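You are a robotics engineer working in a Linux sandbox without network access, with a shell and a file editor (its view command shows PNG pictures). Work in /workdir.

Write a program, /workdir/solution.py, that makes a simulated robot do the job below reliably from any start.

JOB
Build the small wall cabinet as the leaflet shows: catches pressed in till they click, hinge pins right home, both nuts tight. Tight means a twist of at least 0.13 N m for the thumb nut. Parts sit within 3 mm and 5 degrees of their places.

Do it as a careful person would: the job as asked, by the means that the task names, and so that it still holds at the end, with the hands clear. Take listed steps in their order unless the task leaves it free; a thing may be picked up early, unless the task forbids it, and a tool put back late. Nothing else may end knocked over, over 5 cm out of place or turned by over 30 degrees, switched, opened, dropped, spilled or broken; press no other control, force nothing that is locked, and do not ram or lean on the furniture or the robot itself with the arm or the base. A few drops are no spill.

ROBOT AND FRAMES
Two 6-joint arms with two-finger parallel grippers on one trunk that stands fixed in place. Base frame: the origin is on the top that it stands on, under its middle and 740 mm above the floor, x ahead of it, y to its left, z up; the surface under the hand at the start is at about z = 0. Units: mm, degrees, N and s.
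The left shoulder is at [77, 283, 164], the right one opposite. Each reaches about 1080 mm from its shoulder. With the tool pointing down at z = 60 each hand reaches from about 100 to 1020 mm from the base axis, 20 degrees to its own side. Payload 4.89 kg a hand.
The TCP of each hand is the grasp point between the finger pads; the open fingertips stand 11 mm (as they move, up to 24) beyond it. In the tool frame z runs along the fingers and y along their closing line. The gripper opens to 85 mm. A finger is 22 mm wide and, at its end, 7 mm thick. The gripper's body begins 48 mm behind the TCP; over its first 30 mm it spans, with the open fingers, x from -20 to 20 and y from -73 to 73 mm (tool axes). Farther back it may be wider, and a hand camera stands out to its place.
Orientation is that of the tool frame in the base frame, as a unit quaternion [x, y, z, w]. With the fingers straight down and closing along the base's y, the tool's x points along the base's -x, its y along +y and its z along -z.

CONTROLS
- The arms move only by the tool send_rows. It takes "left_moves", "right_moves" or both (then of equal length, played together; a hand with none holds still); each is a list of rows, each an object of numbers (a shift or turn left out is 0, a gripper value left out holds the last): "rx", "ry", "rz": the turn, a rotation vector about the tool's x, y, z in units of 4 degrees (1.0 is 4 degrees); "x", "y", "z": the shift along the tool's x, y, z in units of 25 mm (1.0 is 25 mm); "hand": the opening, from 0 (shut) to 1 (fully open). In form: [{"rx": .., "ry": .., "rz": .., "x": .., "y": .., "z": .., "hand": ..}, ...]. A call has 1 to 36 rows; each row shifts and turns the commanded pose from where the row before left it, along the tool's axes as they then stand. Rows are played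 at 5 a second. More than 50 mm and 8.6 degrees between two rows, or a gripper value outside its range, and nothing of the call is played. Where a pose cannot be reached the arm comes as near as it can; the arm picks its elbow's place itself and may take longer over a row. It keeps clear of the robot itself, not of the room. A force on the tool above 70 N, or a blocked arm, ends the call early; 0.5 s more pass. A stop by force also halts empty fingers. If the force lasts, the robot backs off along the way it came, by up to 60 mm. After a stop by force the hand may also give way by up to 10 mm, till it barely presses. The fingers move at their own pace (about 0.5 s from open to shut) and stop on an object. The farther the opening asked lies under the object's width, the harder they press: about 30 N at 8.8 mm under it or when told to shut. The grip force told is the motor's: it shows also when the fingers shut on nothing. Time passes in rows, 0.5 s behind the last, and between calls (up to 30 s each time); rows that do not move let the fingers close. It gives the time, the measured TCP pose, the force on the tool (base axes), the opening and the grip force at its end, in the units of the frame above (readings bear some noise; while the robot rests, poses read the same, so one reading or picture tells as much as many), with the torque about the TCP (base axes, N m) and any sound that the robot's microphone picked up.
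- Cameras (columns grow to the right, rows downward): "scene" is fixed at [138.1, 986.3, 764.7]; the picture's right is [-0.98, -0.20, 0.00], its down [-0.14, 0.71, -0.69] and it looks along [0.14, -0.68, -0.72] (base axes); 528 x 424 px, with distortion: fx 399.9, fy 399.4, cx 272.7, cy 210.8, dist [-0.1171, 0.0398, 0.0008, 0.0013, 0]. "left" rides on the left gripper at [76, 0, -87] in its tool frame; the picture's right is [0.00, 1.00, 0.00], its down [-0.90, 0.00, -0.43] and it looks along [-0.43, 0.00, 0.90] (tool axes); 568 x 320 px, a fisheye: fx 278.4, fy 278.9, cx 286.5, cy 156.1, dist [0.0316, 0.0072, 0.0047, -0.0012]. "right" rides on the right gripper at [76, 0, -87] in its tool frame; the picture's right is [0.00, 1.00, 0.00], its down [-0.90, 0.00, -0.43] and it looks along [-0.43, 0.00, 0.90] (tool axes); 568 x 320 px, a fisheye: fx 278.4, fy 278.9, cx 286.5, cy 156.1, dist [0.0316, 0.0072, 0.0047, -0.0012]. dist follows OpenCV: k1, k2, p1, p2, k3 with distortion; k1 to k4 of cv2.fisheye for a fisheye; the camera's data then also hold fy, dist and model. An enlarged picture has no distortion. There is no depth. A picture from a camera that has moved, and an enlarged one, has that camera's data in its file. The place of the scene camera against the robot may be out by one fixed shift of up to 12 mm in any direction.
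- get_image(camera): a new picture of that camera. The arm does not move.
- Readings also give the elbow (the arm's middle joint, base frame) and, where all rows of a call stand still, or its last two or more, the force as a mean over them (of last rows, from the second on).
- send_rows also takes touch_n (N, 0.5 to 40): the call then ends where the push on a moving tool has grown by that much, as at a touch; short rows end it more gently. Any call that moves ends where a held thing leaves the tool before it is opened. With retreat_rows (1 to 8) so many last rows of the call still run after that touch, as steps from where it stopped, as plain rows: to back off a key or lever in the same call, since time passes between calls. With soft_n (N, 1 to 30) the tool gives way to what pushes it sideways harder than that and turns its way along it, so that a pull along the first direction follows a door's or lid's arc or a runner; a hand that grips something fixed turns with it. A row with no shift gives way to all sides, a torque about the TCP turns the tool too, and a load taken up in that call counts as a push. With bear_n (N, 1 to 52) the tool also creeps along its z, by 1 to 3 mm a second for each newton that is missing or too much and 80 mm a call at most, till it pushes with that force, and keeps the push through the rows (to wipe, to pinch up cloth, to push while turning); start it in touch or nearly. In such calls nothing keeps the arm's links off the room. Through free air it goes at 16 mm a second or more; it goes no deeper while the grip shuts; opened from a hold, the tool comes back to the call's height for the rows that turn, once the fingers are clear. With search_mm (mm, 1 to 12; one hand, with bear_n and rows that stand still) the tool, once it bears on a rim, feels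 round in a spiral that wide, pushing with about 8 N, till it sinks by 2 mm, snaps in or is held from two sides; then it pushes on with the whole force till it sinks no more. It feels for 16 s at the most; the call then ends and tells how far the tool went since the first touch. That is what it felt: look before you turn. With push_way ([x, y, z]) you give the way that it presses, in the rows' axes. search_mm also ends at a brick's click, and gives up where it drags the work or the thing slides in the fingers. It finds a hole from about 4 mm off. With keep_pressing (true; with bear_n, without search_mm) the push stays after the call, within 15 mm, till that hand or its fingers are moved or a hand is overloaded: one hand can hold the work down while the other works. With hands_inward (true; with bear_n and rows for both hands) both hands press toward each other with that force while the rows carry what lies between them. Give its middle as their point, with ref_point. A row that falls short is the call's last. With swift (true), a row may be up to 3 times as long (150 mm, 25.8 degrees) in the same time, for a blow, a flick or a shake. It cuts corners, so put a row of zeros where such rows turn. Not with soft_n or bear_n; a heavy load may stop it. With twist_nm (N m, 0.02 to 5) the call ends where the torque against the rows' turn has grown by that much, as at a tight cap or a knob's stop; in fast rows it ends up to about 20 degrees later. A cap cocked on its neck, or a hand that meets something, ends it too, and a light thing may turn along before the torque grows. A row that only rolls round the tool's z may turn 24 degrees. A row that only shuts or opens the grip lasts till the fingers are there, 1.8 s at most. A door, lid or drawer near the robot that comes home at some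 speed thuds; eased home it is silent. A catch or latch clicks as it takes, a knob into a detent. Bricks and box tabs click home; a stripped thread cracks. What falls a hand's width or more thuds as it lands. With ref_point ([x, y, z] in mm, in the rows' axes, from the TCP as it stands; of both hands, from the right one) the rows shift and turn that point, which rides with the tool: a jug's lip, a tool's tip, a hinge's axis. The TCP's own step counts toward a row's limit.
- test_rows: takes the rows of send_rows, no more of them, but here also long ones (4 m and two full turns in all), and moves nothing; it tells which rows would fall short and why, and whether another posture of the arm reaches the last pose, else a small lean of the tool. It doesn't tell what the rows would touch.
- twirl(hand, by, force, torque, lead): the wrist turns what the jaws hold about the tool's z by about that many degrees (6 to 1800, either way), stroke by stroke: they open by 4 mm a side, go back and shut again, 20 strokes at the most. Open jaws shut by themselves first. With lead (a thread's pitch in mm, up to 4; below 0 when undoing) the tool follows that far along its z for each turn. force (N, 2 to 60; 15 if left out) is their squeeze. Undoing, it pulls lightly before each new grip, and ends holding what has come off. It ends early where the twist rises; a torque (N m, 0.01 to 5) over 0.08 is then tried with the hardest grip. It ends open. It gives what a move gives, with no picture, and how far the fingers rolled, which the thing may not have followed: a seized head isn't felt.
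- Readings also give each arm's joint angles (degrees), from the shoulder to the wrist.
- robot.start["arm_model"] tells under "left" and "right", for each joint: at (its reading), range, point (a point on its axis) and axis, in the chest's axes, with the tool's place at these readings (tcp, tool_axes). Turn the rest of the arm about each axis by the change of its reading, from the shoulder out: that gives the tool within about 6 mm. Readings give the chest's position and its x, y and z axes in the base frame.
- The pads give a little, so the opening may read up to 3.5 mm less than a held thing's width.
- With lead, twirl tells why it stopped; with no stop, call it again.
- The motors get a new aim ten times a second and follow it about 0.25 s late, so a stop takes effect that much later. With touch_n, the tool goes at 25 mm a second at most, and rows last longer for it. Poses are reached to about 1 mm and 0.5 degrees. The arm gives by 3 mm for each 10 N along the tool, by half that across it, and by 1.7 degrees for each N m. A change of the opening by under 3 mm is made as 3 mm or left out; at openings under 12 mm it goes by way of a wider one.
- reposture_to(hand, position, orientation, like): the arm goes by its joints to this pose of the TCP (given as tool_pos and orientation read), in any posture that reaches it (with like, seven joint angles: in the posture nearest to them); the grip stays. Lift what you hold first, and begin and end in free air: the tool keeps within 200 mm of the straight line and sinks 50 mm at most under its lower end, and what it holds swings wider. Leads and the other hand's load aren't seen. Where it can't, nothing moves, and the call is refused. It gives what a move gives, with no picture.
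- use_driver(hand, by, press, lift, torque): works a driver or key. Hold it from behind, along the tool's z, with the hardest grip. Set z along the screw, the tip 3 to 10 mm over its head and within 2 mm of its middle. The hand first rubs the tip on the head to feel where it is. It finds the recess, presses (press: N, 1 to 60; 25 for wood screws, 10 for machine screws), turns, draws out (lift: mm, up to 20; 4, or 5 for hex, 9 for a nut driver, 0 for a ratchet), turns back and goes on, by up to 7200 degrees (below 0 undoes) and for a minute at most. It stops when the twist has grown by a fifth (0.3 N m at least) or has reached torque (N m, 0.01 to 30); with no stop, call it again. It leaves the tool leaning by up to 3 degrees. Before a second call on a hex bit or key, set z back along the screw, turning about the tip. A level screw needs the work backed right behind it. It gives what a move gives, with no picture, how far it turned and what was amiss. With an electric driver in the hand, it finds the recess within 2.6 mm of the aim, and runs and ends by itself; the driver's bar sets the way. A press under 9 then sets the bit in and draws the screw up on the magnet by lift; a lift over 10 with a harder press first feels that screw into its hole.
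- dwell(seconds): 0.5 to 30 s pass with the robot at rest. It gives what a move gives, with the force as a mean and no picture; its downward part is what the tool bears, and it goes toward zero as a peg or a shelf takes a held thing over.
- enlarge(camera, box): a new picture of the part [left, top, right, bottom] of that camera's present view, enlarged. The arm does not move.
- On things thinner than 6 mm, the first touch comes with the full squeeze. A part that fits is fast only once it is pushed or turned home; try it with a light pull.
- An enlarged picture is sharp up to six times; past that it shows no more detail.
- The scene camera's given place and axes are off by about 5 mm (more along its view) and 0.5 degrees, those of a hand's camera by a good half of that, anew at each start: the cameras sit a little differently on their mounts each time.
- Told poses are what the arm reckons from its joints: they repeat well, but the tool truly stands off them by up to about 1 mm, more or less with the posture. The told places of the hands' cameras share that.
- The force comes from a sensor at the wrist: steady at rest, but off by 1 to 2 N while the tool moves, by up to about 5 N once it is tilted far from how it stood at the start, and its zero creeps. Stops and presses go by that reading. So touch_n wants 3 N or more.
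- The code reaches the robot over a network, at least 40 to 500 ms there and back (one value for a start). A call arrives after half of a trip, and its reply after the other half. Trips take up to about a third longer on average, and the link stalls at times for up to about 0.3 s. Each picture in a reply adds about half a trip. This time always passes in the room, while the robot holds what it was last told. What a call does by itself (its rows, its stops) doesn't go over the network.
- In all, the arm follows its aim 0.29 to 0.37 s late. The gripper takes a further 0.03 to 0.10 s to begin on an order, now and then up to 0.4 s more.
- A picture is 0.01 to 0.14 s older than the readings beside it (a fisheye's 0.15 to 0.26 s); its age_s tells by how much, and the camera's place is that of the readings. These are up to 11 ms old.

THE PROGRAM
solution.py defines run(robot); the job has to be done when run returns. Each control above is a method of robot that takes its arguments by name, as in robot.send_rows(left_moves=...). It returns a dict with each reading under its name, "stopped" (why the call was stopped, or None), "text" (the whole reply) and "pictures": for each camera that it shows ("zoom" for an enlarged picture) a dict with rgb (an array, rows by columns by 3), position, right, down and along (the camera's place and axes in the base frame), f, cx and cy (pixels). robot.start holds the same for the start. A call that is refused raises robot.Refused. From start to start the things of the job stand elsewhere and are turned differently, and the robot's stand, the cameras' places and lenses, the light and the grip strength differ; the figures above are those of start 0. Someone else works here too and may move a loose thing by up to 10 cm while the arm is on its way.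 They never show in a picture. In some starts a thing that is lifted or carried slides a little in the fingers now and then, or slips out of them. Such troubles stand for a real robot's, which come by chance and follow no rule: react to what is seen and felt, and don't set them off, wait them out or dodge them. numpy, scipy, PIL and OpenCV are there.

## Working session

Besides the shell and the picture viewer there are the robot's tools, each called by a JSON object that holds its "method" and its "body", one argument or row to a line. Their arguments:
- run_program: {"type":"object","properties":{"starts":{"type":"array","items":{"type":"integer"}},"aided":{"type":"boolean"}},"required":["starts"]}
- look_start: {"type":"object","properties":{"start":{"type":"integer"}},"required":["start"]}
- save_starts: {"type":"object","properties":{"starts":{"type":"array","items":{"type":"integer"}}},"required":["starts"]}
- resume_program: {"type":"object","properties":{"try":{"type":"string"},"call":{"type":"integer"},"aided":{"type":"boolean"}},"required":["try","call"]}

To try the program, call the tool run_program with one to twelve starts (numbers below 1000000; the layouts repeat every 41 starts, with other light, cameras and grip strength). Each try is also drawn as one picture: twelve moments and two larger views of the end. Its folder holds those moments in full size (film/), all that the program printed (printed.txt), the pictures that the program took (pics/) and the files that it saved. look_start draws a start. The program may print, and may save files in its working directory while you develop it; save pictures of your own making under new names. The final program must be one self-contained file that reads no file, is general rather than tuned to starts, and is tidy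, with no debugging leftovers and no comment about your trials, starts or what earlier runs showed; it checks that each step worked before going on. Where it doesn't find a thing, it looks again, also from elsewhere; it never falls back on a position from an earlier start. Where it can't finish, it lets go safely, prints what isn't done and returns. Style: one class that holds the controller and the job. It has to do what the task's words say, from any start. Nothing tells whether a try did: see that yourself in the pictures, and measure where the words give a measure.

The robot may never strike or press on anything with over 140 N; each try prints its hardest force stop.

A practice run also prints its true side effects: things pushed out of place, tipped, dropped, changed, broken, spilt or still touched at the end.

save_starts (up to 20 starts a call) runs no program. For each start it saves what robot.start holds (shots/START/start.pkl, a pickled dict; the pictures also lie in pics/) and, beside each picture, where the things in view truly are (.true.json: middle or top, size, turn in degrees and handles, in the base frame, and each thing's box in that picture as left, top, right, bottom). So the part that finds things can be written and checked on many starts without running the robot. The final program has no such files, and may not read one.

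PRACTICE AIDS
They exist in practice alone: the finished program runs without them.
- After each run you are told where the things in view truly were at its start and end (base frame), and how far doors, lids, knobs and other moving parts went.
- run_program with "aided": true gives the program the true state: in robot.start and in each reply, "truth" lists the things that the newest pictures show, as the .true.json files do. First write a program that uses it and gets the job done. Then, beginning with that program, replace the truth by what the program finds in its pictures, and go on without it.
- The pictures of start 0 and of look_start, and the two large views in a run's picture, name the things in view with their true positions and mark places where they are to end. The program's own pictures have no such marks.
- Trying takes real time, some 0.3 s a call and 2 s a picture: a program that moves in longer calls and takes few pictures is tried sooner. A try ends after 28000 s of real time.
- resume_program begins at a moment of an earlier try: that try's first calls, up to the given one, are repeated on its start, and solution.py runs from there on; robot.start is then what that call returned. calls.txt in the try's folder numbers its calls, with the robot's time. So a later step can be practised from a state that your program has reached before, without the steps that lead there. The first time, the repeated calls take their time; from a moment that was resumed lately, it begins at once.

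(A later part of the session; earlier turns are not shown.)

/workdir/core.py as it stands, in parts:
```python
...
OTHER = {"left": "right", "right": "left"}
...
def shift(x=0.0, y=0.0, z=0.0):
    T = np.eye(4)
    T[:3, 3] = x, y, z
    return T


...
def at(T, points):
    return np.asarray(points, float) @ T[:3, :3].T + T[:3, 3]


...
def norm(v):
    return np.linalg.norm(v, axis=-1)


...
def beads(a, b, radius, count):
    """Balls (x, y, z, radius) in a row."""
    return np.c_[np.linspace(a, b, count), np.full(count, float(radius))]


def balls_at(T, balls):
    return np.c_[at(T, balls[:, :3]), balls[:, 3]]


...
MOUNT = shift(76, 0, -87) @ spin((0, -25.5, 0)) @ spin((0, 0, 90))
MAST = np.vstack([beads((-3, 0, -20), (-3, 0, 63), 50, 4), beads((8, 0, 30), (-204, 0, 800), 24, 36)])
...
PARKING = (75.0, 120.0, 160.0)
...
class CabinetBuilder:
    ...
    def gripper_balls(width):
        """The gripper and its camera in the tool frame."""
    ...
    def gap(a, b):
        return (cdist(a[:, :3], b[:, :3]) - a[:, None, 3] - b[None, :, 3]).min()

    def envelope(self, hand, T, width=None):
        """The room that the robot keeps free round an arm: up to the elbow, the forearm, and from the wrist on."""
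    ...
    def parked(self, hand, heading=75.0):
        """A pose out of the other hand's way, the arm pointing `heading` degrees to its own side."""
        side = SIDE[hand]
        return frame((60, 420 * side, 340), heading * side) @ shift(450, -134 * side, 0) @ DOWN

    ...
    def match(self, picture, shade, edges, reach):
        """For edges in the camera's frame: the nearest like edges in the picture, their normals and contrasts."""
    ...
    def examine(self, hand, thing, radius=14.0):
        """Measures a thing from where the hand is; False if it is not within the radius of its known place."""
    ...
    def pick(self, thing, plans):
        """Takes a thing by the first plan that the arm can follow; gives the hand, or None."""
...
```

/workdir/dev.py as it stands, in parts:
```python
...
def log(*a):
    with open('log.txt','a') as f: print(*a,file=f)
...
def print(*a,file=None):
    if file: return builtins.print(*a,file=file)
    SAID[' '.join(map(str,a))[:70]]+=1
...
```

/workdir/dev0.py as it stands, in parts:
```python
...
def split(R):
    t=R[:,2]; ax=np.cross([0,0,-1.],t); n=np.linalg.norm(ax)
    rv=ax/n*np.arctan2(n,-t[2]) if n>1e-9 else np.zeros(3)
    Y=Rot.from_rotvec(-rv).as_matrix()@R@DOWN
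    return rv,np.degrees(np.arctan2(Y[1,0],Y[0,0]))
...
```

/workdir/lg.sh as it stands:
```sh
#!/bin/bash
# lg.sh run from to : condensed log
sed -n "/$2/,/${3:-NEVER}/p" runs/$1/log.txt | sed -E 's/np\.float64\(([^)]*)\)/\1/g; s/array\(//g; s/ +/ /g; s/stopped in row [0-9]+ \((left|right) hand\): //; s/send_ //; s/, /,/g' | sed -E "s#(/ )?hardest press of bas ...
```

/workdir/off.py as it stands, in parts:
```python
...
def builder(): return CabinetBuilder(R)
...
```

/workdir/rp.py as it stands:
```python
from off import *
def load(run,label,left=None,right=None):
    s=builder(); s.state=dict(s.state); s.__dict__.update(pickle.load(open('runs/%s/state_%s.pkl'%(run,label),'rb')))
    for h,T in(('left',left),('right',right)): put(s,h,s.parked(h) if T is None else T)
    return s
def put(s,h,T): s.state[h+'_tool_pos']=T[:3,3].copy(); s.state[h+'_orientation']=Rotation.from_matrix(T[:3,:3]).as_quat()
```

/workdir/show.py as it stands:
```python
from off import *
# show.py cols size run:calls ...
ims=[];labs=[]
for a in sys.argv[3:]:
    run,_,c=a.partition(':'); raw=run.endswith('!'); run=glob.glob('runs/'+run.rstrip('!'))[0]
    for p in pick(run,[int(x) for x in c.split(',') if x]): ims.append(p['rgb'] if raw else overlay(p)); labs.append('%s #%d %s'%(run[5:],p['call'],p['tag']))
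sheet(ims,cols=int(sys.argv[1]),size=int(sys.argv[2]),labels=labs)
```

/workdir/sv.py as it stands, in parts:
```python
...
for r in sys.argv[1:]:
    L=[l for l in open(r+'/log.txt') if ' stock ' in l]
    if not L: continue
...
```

```bash
cd /workdir && cat > t.py <<'E'
from rp import *
s=load('035_start356','nut_2')
p=pick('runs/035_start356',[597])[0]
T0=p['tool']; print(T0.round(2))
def parts(s,hand,T,width,other):
    q,inner,middle,outer=s.envelope(hand,T,width); moving=np.vstack([outer,middle,inner[-8:]])
    rest=s.envelope(OTHER[hand],other)
    D=cdist(moving[:,:3],MAST[:,:3])-moving[:,3:]-MAST[:,3]; i,j=np.unravel_index(D.argmin(),D.shape)
    D2=cdist(moving[:,:3],rest[1][:,:3])-moving[:,3:]-rest[1][:,3]; i2,j2=np.unravel_index(D2.argmin(),D2.shape)
    return q.round(),'self %.0f mast %.0f'%(s.gap(outer,inner),D.min()),i,len(outer),moving[i].round(),MAST[j].round(),'other inner %.0f'%D2.min(),i2,moving[i2].round(),rest[1][j2].round()
for h in PARKING:
  print(h)
  for pos in ([166.1,382.9,26],[166.1,382.9,35],[171.1,381.7,42],[171.1,381.7,60],T0[:3,3],(T0[:3,3]+[166,383,26])/2):
    T=T0.copy(); T[:3,3]=pos; print(np.round(pos),*parts(s,'right',T,20,s.parked('left',h)))
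E
python3 t.py; grep -n "^59[0-9]\|^60[0-4]" runs/035_start356/calls.txt | cut -c1-200
```

```text
[[ -0.78   0.26  -0.57 217.7 ]
 [  0.21   0.97   0.15 369.4 ]
 [  0.59  -0.    -0.81 107.3 ]
 [  0.     0.     0.     1.  ]]
75.0
[166. 383.  26.] [ 63.  54.  63. 108.  55.  75.] self 252 mast 74 81 64 [  65. -109.  366.   83.] [-77.   0. 338.  24.] other inner -75 27 [191. 377. 155.  20.] [193. 384. 164.  67.]
[166. 383.  35.] [ 63.  53.  62. 107.  55.  75.] self 252 mast 75 81 64 [  64. -110.  369.   83.] [-77.   0. 338.  24.] other inner -83 28 [161. 395. 162.  19.] [160. 393. 164.  67.]
[171. 382.  42.] [ 62.  53.  62. 106.  55.  74.] self 252 mast 77 81 64 [  65. -112.  371.   83.] [-77.   0. 338.  24.] other inner -78 28 [166. 394. 169.  19.] [160. 393. 164.  67.]
[171. 382.  60.] [ 62.  52.  61. 104.  55.  74.] self 252 mast 79 81 64 [  63. -115.  376.   83.] [-77.   0. 338.  24.] other inner -75 21 [224. 368. 135.  53.] [193. 384. 164.  67.]
[218. 369. 107.] [59. 50. 57. 96. 56. 70.] self 252 mast 96 81 64 [  77. -123.  386.   83.] [-77.   0. 338.  24.] other inner -80 28 [212. 381. 234.  19.] [192. 378. 227.  83.]
[192. 376.  67.] [ 61.  52.  60. 102.  55.  73.] self 252 mast 85 81 64 [  71. -116.  378.   83.] [-77.   0. 338.  24.] other inner -66 28 [187. 388. 194.  19.] [192. 378. 227.  83.]
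120.0
[166. 383.  26.] [ 63.  54.  63. 108.  55.  75.] self 252 mast 74 81 64 [  65. -109.  366.   83.] [-77.   0. 338.  24.] other inner -13 28 [161. 395. 153.  19.] [120. 455. 164.  67.]
[166. 383.  35.] [ 63.  53.  62. 107.  55.  75.] self 252 mast 75 81 64 [  64. -110.  369.   83.] [-77.   0. 338.  24.] other inner -14 28 [161. 395. 162.  19.] [120. 455. 164.  67.]
[171. 382.  42.] [ 62.  53.  62. 106.  55.  74.] self 252 mast 77 81 64 [  65. -112.  371.   83.] [-77.   0. 338.  24.] other inner -10 28 [166. 394. 169.  19.] [120. 455. 164.  67.]
[171. 382.  60.] [ 62.  52.  61. 104.  55.  74.] self 252 mast 79 81 64 [  63. -115.  376.   83.] [-77.   0. 338.  24.] other inner -6 28 [166. 394. 187.  19.] [120. 455. 164.  67.]
[218. 369. 107.] [59. 50. 57. 96. 56. 70.] self 252 mast 96 81 64 [  77. -123.  386.   83.] [-77.   0. 338.  24.] other inner 5 28 [212. 381. 234.  19.] [183. 484. 227.  83.]
[192. 376.  67.] [ 61.  52.  60. 102.  55.  73.] self 252 mast 85 81 64 [  71. -116.  378.   83.] [-77.   0. 338.  24.] other inner -1 28 [187. 388. 194.  19.] [183. 484. 227.  83.]
160.0
[166. 383.  26.] [ 63.  54.  63. 108.  55.  75.] self 252 mast 74 81 64 [  65. -109.  366.   83.] [-77.   0. 338.  24.] other inner 3 11 [166. 400.  20.  16.] [ 60. 420.  59.  96.]
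[166. 383.  35.] [ 63.  53.  62. 107.  55.  75.] self 252 mast 75 81 64 [  64. -110.  369.   83.] [-77.   0. 338.  24.] other inner 0 11 [166. 400.  29.  16.] [ 60. 420.  59.  96.]
[171. 382.  42.] [ 62.  53.  62. 106.  55.  74.] self 252 mast 77 81 64 [  65. -112.  371.   83.] [-77.   0. 338.  24.] other inner 4 11 [171. 399.  36.  16.] [ 60. 420.  59.  96.]
[171. 382.  60.] [ 62.  52.  61. 104.  55.  74.] self 252 mast 79 81 64 [  63. -115.  376.   83.] [-77.   0. 338.  24.] other inner 0 36 [157. 399.  48.   3.] [ 60. 420.  59.  96.]
[218. 369. 107.] [59. 50. 57. 96. 56. 70.] self 252 mast 96 81 64 [  77. -123.  386.   83.] [-77.   0. 338.  24.] other inner 52 36 [203. 387.  95.   3.] [ 60. 420.  59.  96.]
[192. 376.  67.] [ 61.  52.  60. 102.  55.  73.] self 252 mast 85 81 64 [  71. -116.  378.   83.] [-77.   0. 338.  24.] other inner 21 36 [178. 394.  54.   3.] [ 60. 420.  59.  96.]
590:590 1404.5 s test_rows
591:591 1404.8 s test_rows
592:592 1405.4 s test_rows
593:593 1405.7 s test_rows
594:594 1406.2 s test_rows
595:595 1414.5 s send_rows
596:596 1416.8 s send_rows
597:597 1416.8 s enlarge
598:598 1421.1 s send_rows
599:599 1422.8 s send_rows
600:600 1424.5 s send_rows
601:601 1426.9 s send_rows
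602:602 1428.0 s send_rows
603:603 1429.4 s send_rows
604:604 1430.3 s send_rows
```

```bash
cd /workdir && python3 show.py 3 460 035_start339:162,167 035_start345:87,90,119,131; W=170 ./lg.sh 035_start339 "#167 SETBACK" "== shelf 1" | grep -v " test " | head -14;  W=170 ./lg.sh 035_start345 "#90 SETBACK" "== catch 2" | grep -v " test " | head -34
```

```text
#167 SETBACK catch 2 the lying catch was not where it had been seen
#182 dropped? lying catch 0.80 [ 218. -131. 6.] -127 lying catch 0.80 [ 218. -130. 7.] -127 lying catch 0.80 [ 218. -131. 6.] -127 lying catch 0.75 [ 215. -128. 3.] -141 
#184 pick lying catch left 886 lean 0 at [ 3. 0. 18.]
#185 lying catch examine freely 0.76 [ 217.1 -130.3 6.9] -129 0.8
#191 grip 13.6 [-0.1 0.6 0.3] [-0.03 -0.2 0.29]
 #200 494s l touch_n=3.5 [207.1,-28.2,24.5] F [-0.5,0.3,0.4] T [-0.02,-0.08,0.02] w 13.6 | touch; 
#200 down -0.58
#204 pick lying catch left 797 lean 50 at [18. 0. 18.]
#205 lying catch examine [(1.9,0.82,[206.6,-26.6,6.9]),-59.8,0.0)]
#210 grip 13.6 [-0.2 2.4 -3.6] [-0.32 -0.23 0.79]
 #219 533s l touch_n=3.5 [129.7,-107.8,29.2] F [-0.8,0.9,2.3] T [0.02,-0.08,0.09] w 13.6 | touch; 
#219 down 1.58
#223 pick standing catch left 870 lean 0 at [-3. 0. 24.]
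#224 standing catch examine [(1.5,1.0,[ 129.7,-126.5,10.5]),-90.2,0.0)]
#90 SETBACK catch 2 the lying catch was not where it had been seen
#118 pick lying catch right 580 lean 50 at [ 5. -13. 18.]
#119 lying catch examine [(0.9,0.62,[148. ,373.4,6.9]),33.2,0.0)]
#128 grip 0.0 [-0.9 0.2 -0.5] [0.3 0.27 0.01]
#131 lying catch examine []
#131 SETBACK catch 2 the lying catch was not where it had been seen
#141 dropped? lying catch 0.65 [138. 290. 7.] 40 lying catch 0.64 [139. 290. 6.] 40 upturned catch 0.44 [141. 291. 14.] 0 upturned catch 0.37 [208. 312. 26.] 0 lying catc
#143 pick lying catch right 839 lean 0 at [-0. -0. 18.]
#144 lying catch examine freely 0.72 [138. 289.9 6.9] 41 1.1
#149 grip 20.7 [-0.2 -0.5 0. ] [0.69 0.02 0.36]
 #157 339s r touch_n=3.5 [129.6,-50.4,24.5] F [-0.5,-0.2,1.0] T [0.0,-0.06,0.0] w 20.7 | touch; 
#157 down -0.28
#165 pick lying catch left 798 lean 50 at [18. 0. 18.]
#166 lying catch examine [(3.9,0.87,[127.7,-53.1,6.9]),-59.7,0.0)]
#171 grip 13.6 [-1.7 0.6 -2.2] [-0.73 -0.24 0.02]
#179 down 0.73
#183 pick standing catch left 870 lean 0 at [-3. 0. 24.]
#184 standing catch examine [(0.5,1.0,[ 155.2,-201.3,10.5]),-89.9,0.0)]
#190 grip 13.6 [0.7 0.1 0.1] [-0.22 0.73 -0.24]
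#195 cabinet 0.73 0.98 [444.08 190.66 0.18] -91.15
#196 held standing catch 0.55 [ 0. 0. -0.4] [0. 0.]
 #200 431s l touch_n=6 [530.9,264.4,97.3] F [-1.2,-0.1,0.5] T [0.03,-0.1,0.02] w 13.6 | heard: snap / touch; 
#200 short 0.21 [-0.09 0.48 -0.21]
== shelf 1 at call 203,435 s,cpu 179
#205 pick shelf left 884 lean 0 at [-0. 0. 38.]
#206 shelf examine [(1.9,1.0,[404.5,-92.4,42.1]),173.7,0.0)]
#211 grip 6.0 [-0.6 -0.2 0.5] [ 0.04 -0.3 0.25]
#216 cabinet 0.82 0.93 [444.3 190.65 0.11] -91.18
#220 rim 0.8 [ -0.16 -0.84 -76.97]
 #221 469s l touch_n=5 [445.9,236.5,79.9] F [0.0,0.2,0.9] T [-0.01,0.1,0.02] w 6.0 | touch; 
#221 short -0.13 [-0.7 -0.13 0.13]
#221 true 0.7
#222 true 0.2
== shelf 2 at call 225,476 s,cpu 181
```

View /workdir/view/a.png

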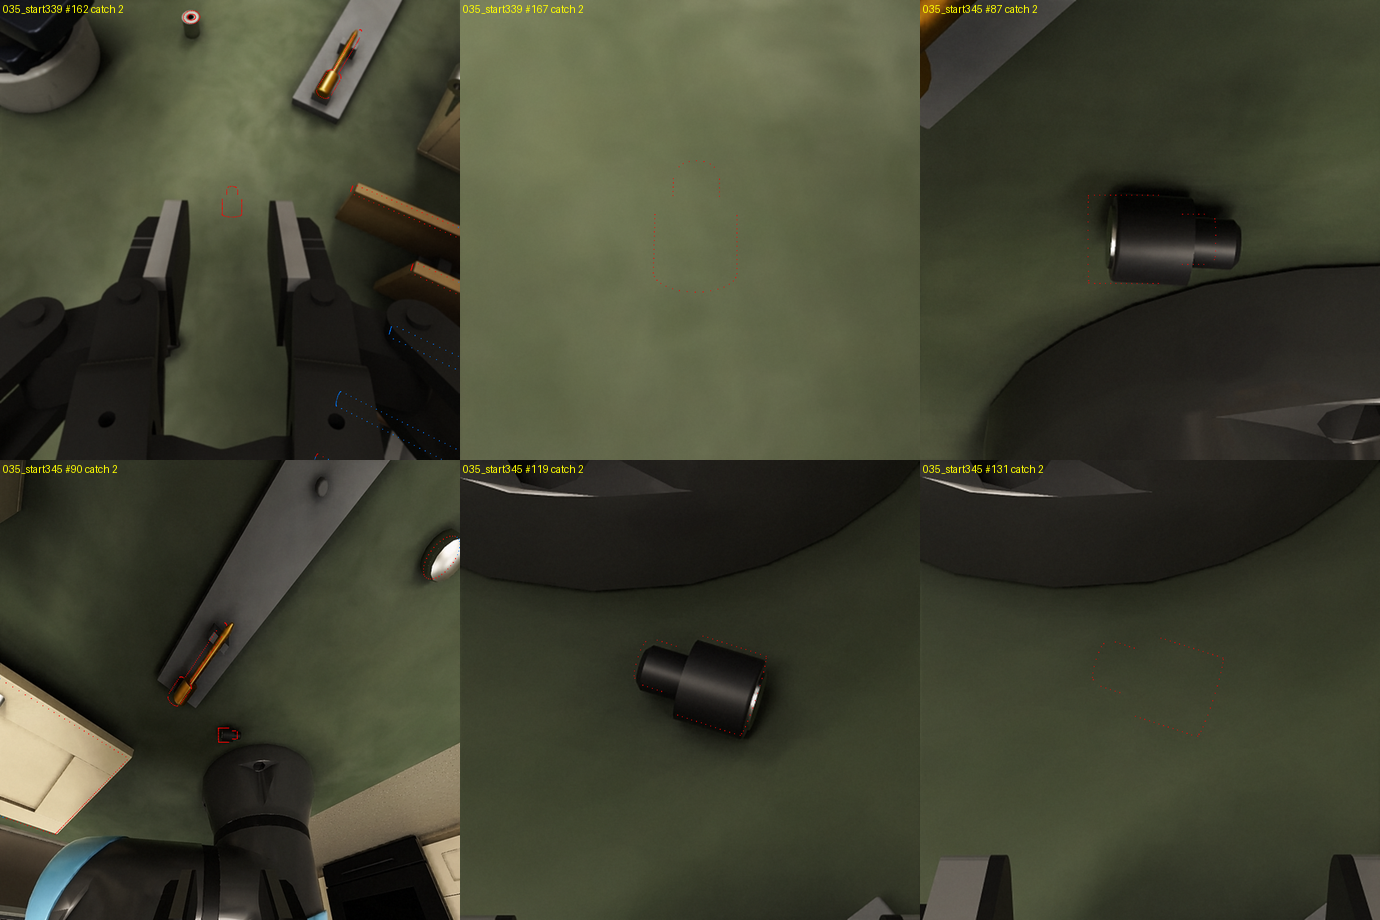

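```bash
cd /workdir && cat > t.py <<'E'
from rp import *
import re
PLATE=np.vstack([beads((0,y,100),(63,y,100),10,7) for y in (-16,0,16)])
s=builder()
for run in sorted(glob.glob('runs/03[45]_start*')):
    L=open(run+'/log.txt').read().split('\n')
    for i,l in enumerate(L):
        m=re.match(r'#(\d+) (.*) examine.*',l)
        if not m or not os.path.exists(run+'/p%03d.pkl'%int(m[1])): continue
        if not any(' pick ' in x for x in L[max(i-2,0):i]): continue
        p=pickle.load(open(run+'/p%03d.pkl'%int(m[1]),'rb'))
        T=p['tool']@shift(z=100)
        if norm(T[:2,3])<170:
            g=min(s.gap(balls_at(T@shift(z=-z),s.gripper_balls(p['width'])),PLATE) for z in (0,30,60,100))
            sight=s.gap(beads(at(p['tool'],MOUNT[:3,3]),at(T,(0,0,12)),4,40),PLATE)
            if g<25 or sight<12: print(run[5:],m[1],p['hand'],T[:3,3].round(),'gap %.0f sight %.0f'%(g,sight),l[:70].replace('np.float64',''),'|',[x[:40] for x in L[i+1:i+4] if 'grip' in x or 'SETB' in x][:1])
E
python3 t.py
```

```text
034_start288 80 left [126.   4.  33.] gap 8 sight 28 #80 standing catch examine [((0.6), (1.0), array([ | ['#88   grip 14.0 [-0.2 -0.1  0. ] [ 0.29 ']
034_start288 127 right [130. -57.  25.] gap -3 sight 53 #127 lying catch examine [((3.5), (0.67), array([1 | ['#132   grip 13.6 [-0.7  0.4  2. ] [-0.33']
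034_start288 147 left [127.   2.  35.] gap 10 sight 29 #147 standing catch examine [((1.1), (1.0), array( | ['#152   grip 13.6 [-0.2 -0.2  0.3] [ 0.04']
034_start291 550 left [90. 43. 26.] gap -1 sight 51 #550 nut examine [((2.0), (0.67), array([87.6, 41. | ['#555   grip 19.7 [-0.1  0.2 -0.9] [-0.16']
034_start293 79 left [113.  82.  26.] gap 21 sight 62 #79 lying catch examine [((3.4), (0.82), array([10 | ['#86   grip 13.9 [-0.6  0.9  0.1] [-0.59 ']
034_start295 812 left [134. -31.  31.] gap 11 sight 40 #812 spacer examine [((3.0), (1.0), array([134.6,  | ['#817   grip 12.8 [ 1.7  0.4 -0.2] [ 0.09']
034_start297 496 right [142.  57.  28.] gap 11 sight 49 #496 nut examine [((3.5), (0.81), array([139.8,  5 | ['#501   grip 19.5 [0.7 1.  1. ] [-0.53 -0']
034_start300 76 right [128. -26.  34.] gap 15 sight 32 #76 standing catch examine [((1.3), (1.0), array([ | ['#81   grip 13.6 [-0.3  0.5  0.8] [ 0.6  ']
034_start300 141 right [129. -26.  34.] gap 16 sight 33 #141 standing catch examine [((1.0), (1.0), array( | ['#146   grip 13.6 [-0.2 -0.3  0.5] [ 0.66']
034_start300 512 right [128.  68.  29.] gap 15 sight 45 #512 nut examine [((1.7), (0.81), array([129.6,  6 | ['#517   grip 19.6 [-0.1 -0.9  1. ] [ 0.28']
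034_start303 468 right [ 94. -32.  27.] gap -3 sight 48 #468 nut examine [((3.3), (0.89), array([ 91.2, -2 | ['#473   grip 19.9 [-1.6 -0.5  1. ] [-0.04']
034_start303 530 left [128. -74.  26.] gap 24 sight 65 #530 nut examine [((0.4), (0.89), array([129.5, -7 | ['#535   grip 19.6 [ 0.1 -0.1 -0.5] [ 0.3 ']
034_start305 64 right [140.  16.  25.] gap 19 sight 45 #64 lying catch examine [((1.7), (0.77), array([14 | ['#69   grip 14.0 [0.  0.3 0.4] [0.19 0.38']
034_start305 676 right [130.   1.  28.] gap 14 sight 30 #676 nut examine [((0.3), (0.72), array([130.5,    | ['#681   grip 19.1 [-0.5  0.6  1. ] [-0.11']
034_start306 80 left [129.  57.  26.] gap -12 sight 46 #80 lying catch examine [((8.2), (0.78), array([13 | ['#85   grip 13.9 [ 1.4 -1.8  1.8] [0.35 0']
034_start308 222 left [130.  28.  34.] gap 18 sight 72 #222 standing catch examine [((0.1), (1.0), array( | ['#227   grip 13.5 [0.1 1.2 0.2] [-0.09 -0']
034_start309 459 right [57. 45. 30.] gap -6 sight -11 #459 spacer examine [] | ['#462 SETBACK spacer 2 the spacer was not']
034_start309 462 right [ 58.  46. 140.] gap 14 sight 27 #462 spacer examine [] | ['#462 SETBACK spacer 2 the spacer was not']
034_start309 490 right [60. 46. 31.] gap -15 sight 35 #490 spacer examine freely 0.94 [58.9 46.8 10. ] 0 1.6 | ['#499   grip 13.6 [0. 0. 1.] [ 0.09 -0.23']
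034_start309 576 left [141.  26.  27.] gap 20 sight 42 #576 nut examine [((3.9), (0.78), array([142.7,  2 | ['#582   grip 19.6 [ 0.2 -0.7 -0.4] [-0.09']
035_start331 58 left [162.  11.  38.] gap 12 sight 52 #58 standing catch examine [((4.2), (1.0), array([ | ['#63   grip 14.1 [0.3 0.1 0.2] [ 0.55 -0.']
035_start333 437 left [165.   9.  37.] gap 12 sight 55 #437 pin examine [((2.0), (0.56), array([165.9,  1 | ['#442   grip 70.7 [-0.6  0.3  0. ] [-0.6 ']
035_start333 603 left [48. 67. 31.] gap 13 sight 62 #603 spacer examine [((1.7), (1.0), array([50.2, 6 | ['#608   grip 14.0 [-0.6  0.2  0.4] [0.15 ']
035_start333 704 left [115.  42.  27.] gap 17 sight 71 #704 nut examine [((1.2), (0.69), array([115.3,  4 | ['#713   grip 19.7 [-0.3 -0.6  0. ] [-0.52']
035_start339 103 left [157.   3.  35.] gap 21 sight 88 #103 standing catch examine [((0.6), (1.0), array( | ['#108   grip 13.6 [-0.1  1.   0.1] [ 0.02']
035_start339 509 left [97. 94. 30.] gap 19 sight 64 #509 spacer examine [((2.4), (1.0), array([93.3, 9 | ['#514   grip 13.3 [ 0.2  0.7 -0.1] [ 0.02']
035_start342 467 right [158.  11.  37.] gap 25 sight 89 #467 pin examine [((1.1), (0.53), array([161.4,  1 | ['#472   grip 70.7 [ 0.1  1.  -1.3] [ 0.02']
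035_start343 562 left [131.  24.  30.] gap 18 sight 32 #562 spacer examine [((0.2), (1.0), array([130.6,  | ['#567   grip 13.3 [-0.5  0.   1. ] [-0.33']
035_start343 647 right [130. -50.  28.] gap 18 sight 49 #647 nut examine [((0.4), (0.78), array([130.6, -4 | ['#652   grip 19.5 [-0.3 -0.7 -0.1] [0.04 ']
035_start344 485 right [ 94. -30.  26.] gap -4 sight 48 #485 nut examine [((2.8), (0.69), array([ 91. , -2 | ['#490   grip 19.9 [-0.1  0.1  0.3] [-0.14']
035_start344 514 right [ 94. -29.  29.] gap -3 sight 46 #514 nut examine freely 0.85 [ 91.4 -28.9   8.6] 0 1.6 | ['#519   grip 19.9 [-0.2 -0.4  0.7] [-0.17']
035_start354 80 left [121.  41.  26.] gap 3 sight 43 #80 lying catch examine [((0.2), (0.6), array([124 | ['#85   grip 14.0 [0.1 0.4 0.4] [-0.4  -0.']
035_start354 605 right [110.  89.  29.] gap 18 sight 47 #605 nut examine [((2.3), (0.75), array([110.6,  9 | ['#610   grip 0.0 [0.4 0.3 0.4] [-0.02  0.']
035_start354 639 right [65. 12. 25.] gap -5 sight -10 #639 nut examine freely -0.02 [63.1 12.6  8.5] 0 0.0 | ['#639 SETBACK nut 1 the nut was not where']
035_start354 669 left [68. 13. 32.] gap -1 sight -8 #669 lying nut examine freely 0.11 [64.2 15.1  9.7] 90 0.9 | ['#669 SETBACK nut 1 the lying nut was not']
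035_start354 689 right [65. 14. 27.] gap -4 sight -10 #689 nut examine freely 0.07 [61.7 12.8  8.5] 0 0.4 | ['#689 SETBACK nut 1 the nut was not where']
035_start354 707 right [66. 12. 28.] gap -4 sight -10 #707 nut examine freely -0.0 [61.3 13.7  8.5] 0 0.1 | ['#707 SETBACK nut 1 the nut was not where']
035_start354 725 right [72. 16. 27.] gap 17 sight 9 #725 lying nut examine freely 0.36 [64.9 14.3  9.7] 91 1.4 | ['#725 SETBACK nut 1 the lying nut was not']
035_start356 563 left [102.  57.  27.] gap 15 sight 68 #563 nut examine [((1.5), (0.75), array([101.2,  5 | ['#568   grip 19.7 [ 0.1 -0.2  1. ] [-0.05']
035_start357 114 left [86. -9. 26.] gap -1 sight -3 #114 lying catch examine [] | ['#117 SETBACK catch 2 the lying catch was']
035_start357 117 left [ 86.  -8. 137.] gap 6 sight 19 #117 lying catch examine [((127.2), (0.61), array( | ['#117 SETBACK catch 2 the lying catch was']
035_start357 153 left [ 82. -12.  27.] gap -6 sight -6 #153 lying catch examine freely 0.21 [ 80.8 -10.1   7. ] -43 0.2 | ['#153 SETBACK catch 2 the lying catch was']
035_start357 201 left [ 83. -10.  28.] gap -5 sight -5 #201 lying catch examine freely 0.2 [ 81. -10.   7.] -43 0.6 | ['#201 SETBACK catch 2 the lying catch was']
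035_start357 247 right [ 82. -11.  25.] gap -4 sight 44 #247 upturned catch examine freely 0.27 [ 82.8 -12.1  10.5] 0 0.4 | ['#247 SETBACK catch 2 the upturned catch ']
```

```bash
cd /workdir && W=200 ./lg.sh 035_start354 "== nut 1" "== end" | grep -v " test " | head -70
```

```text
== nut 1 at call 602,1303 s,cpu 230
#604 pick nut right 880 lean 0 at [-0. 0. 19.]
#605 nut examine [(2.3,0.75,[110.6,90.6,8.6]),0.0,0.0)]
#610 grip 0.0 [0.4 0.3 0.4] [-0.02 0.15 0.18]
#613 nut examine []
#616 nut examine []
#616 SETBACK nut 1 the nut was not where it had been seen
#634 dropped? nut 0.86 [62. 13. 9.] 0 nut 0.86 [62. 13. 9.] 0 nut 0.86 [62. 13. 8.] 0 nut 0.85 [62. 13. 9.] 0 nut 0.85 [62. 13. 9.] 0 lying nut 0.76 [64. 14. 7.] 85
#638 pick nut right 778 lean 24 at [ 3. 0. 19.]
#639 nut examine freely -0.02 [63.1 12.6 8.5] 0 0.0
#639 SETBACK nut 1 the nut was not where it had been seen
#656 dropped? lying nut 0.75 [64. 15. 8.] 85 lying nut 0.75 [63. 14. 8.] -93 lying nut 0.74 [62. 14. 4.] 119 nut 0.70 [62. 13. 9.] 0 nut 0.70 [62. 13. 9.] 0 lying nut 0.70 [63. 16. 11.] 109
#668 pick lying nut left 737 lean 24 at [-0. -3. 18.]
#669 lying nut examine freely 0.11 [64.2 15.1 9.7] 90 0.9
#669 SETBACK nut 1 the lying nut was not where it had been seen
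#686 dropped? nut 0.71 [62. 13. 9.] 0 nut 0.71 [62. 13. 9.] 0 nut 0.71 [62. 13. 9.] 0 lying nut 0.58 [63. 14. 10.] 95 lying nut 0.55 [64. 13. 8.] -87 lying nut 0.52 [64. 13. 8.] -86
#688 pick nut right 745 lean 24 at [ 3. 0. 19.]
#689 nut examine freely 0.07 [61.7 12.8 8.5] 0 0.4
#689 SETBACK nut 1 the nut was not where it had been seen
#704 dropped? nut 0.56 [62. 13. 9.] 0 nut 0.56 [62. 13. 9.] 0 nut 0.56 [62. 13. 9.] 0 lying nut 0.55 [63. 13. 8.] -84 lying nut 0.53 [64. 14. 8.] 94 lying nut 0.52 [64. 13. 6.] -72
#706 pick nut right 746 lean 24 at [ 3. 0. 19.]
#707 nut examine freely -0.0 [61.3 13.7 8.5] 0 0.1
#707 SETBACK nut 1 the nut was not where it had been seen
#722 dropped? lying nut 0.55 [62. 15. 11.] 94 lying nut 0.52 [64. 13. 8.] -85 lying nut 0.51 [64. 13. 8.] -85 nut 0.41 [62. 13. 9.] 0 nut 0.41 [62. 13. 9.] 0 nut 0.41 [62. 13. 9.] 0
#724 pick lying nut right 708 lean 36 at [-0. -9. 17.]
#725 lying nut examine freely 0.36 [64.9 14.3 9.7] 91 1.4
#725 SETBACK nut 1 the lying nut was not where it had been seen
#740 dropped? nut 0.41 [62. 13. 8.] 0 nut 0.41 [62. 13. 8.] 0 nut 0.41 [62. 13. 8.] 0 lying nut 0.39 [64. 14. 8.] 95 nut 0.38 [333. 5. 11.] 0 lying nut 0.37 [64. 13. 8.] -83
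#761 dropped? lying nut 0.46 [64. 13. 8.] -85 lying nut 0.46 [64. 14. 8.] 94 lying nut 0.44 [65. 12. 5.] -85 lying nut 0.44 [64. 13. 6.] -82 lying nut 0.43 [64. 14. 6.] 106 nut 0.43 [62. 13. 8.] 0
#765 pick nut right 880 lean 0 at [-0. 0. 19.]
#766 nut examine [(2.5,0.78,[153.4,-92.3,8.6]),0.0,0.0)]
#772 grip 19.6 [0.9 0.9 0.4] [-0.45 -0.11 0.01]
#777 cabinet 0.73 0.86 [398.84 74.18 0.42] -98.06
#778 held nut 1.0 [-0. 0.2 0.3] [0. 0.]
 #782 1729s r touch_n=3.5 [495.1,109.7,158.5] F [0.3,0.5,0.3] T [-0.07,0.04,0.0] w 19.6 | touch; 
#782 short 5.6 [-0.24 -0.33 -5.59]
#784 pull 3.3 [ 0.82 0.03 -4.4 ]
 #786 1801s twirl r by=1200 force=15 torque=0.17 lead=1.0 [494.3,110.5,152.8] F [-0.4,1.2,0.3] T [-0.18,-0.06,-0.02] w 31.2 | fingers rolled: 960.0 / strokes: 6
 #787 1861s twirl r by=1200 force=15 torque=0.17 lead=1.0 [495.7,111.5,150.7] F [-0.3,1.0,-0.5] T [-0.14,-0.04,-0.02] w 31.2 | fingers rolled: 900.0 / strokes: 6
 #788 1884s twirl r by=1200 force=15 torque=0.17 lead=1.0 [495.9,110.0,150.7] F [-0.2,1.3,0.4] T [-0.19,-0.02,-0.02] w 31.2 | fingers rolled: 109.0 / strokes: 3 / stopped: the twist at the wrist rose 
#788 end True [-0.63 -1.08 2.21]
== nut 2 at call 791,1889 s,cpu 401
#806 dropped? lying nut 0.42 [62. 14. 10.] 96 nut 0.42 [62. 13. 9.] 0 nut 0.42 [62. 13. 9.] 0 nut 0.42 [62. 13. 9.] 0 lying nut 0.38 [64. 13. 8.] -85 lying nut 0.37 [64. 13. 8.] -85
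#827 dropped? lying nut 0.47 [64. 13. 8.] -84 lying nut 0.47 [64. 13. 8.] -84 lying nut 0.46 [64. 13. 8.] -85 lying nut 0.46 [61. 14. 7.] 130 lying nut 0.46 [63. 15. 11.] 95 lying nut 0.44 [65. 13. 5.
#877 dropped?
#879 pick nut left 881 lean 0 at [-0. 0. 19.]
#880 nut examine []
#883 nut examine []
#883 SETBACK nut 2 the nut was not where it had been seen
#898 dropped? lying nut 0.46 [306. 485. 19.] 108
#913 dropped? lying nut 0.57 [458. 539. 18.] 21 lying nut 0.53 [308. 485. 21.] 108
#917 pick lying nut left 878 lean 0 at [-0. 0. 15.]
#918 lying nut examine freely 0.4 [457.7 539.5 19.7] 17 0.9
#918 SETBACK nut 2 the lying nut was not where it had been seen
#933 dropped? lying nut 0.43 [306. 485. 19.] 108
#948 dropped? lying nut 0.51 [308. 486. 20.] 108
#997 dropped? nut 0.60 [505. 131. 106.] 0 nut 0.59 [505. 131. 106.] 0 nut 0.50 [77. 2. 41.] 0 lying nut 0.50 [63. 14. 6.] 95 lying nut 0.50 [63. 13. 6.] -84 lying nut 0.48 [63. 13. 7.] -71
#999 pick nut left 762 lean 36 at [ 8. 0. 18.]
#1000 nut examine freely 0.06 [504.3 132.5 105.9] 0 3.0
#1000 SETBACK nut 2 the nut was not where it had been seen
#1015 dropped? lying nut 0.45 [307. 484. 19.] -70
#1030 dropped? lying nut 0.53 [308. 484. 21.] -71 lying nut 0.44 [457. 539. 19.] -159
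#1080 dropped? lying nut 0.50 [62. 14. 5.] 94 lying nut 0.49 [62. 14. 5.] 93 lying nut 0.48 [63. 13. 6.] -86 nut 0.44 [62. 13. 9.] 0 nut 0.44 [62. 13. 9.] 0 nut 0.44 [62. 13. 9.] 0
#1080 SETBACK nut 2 no nut was found
#1095 dropped? lying nut 0.45 [307. 484. 19.] -71 lying nut 0.42 [458. 539. 19.] 20
#1110 dropped? lying nut 0.53 [307. 484. 20.] -71 lying nut 0.45 [458. 539. 18.] 19
#1161 dropped? lying nut 0.54 [511. 128. 102.] 92 lying nut 0.54 [511. 128. 102.] 93 lying nut 0.48 [63. 13. 5.] -85 lying nut 0.46 [459. 534. 19.] -158 lying nut 0.46 [63. 14. 6.] 107 nut 0.44 [61. 1
#1161 SETBACK nut 2 no nut was found
#1176 dropped? lying nut 0.46 [306. 485. 19.] 109
#1191 dropped? lying nut 0.52 [308. 485. 20.] 108 lying nut 0.27 [231. 264. 7.] -87
```

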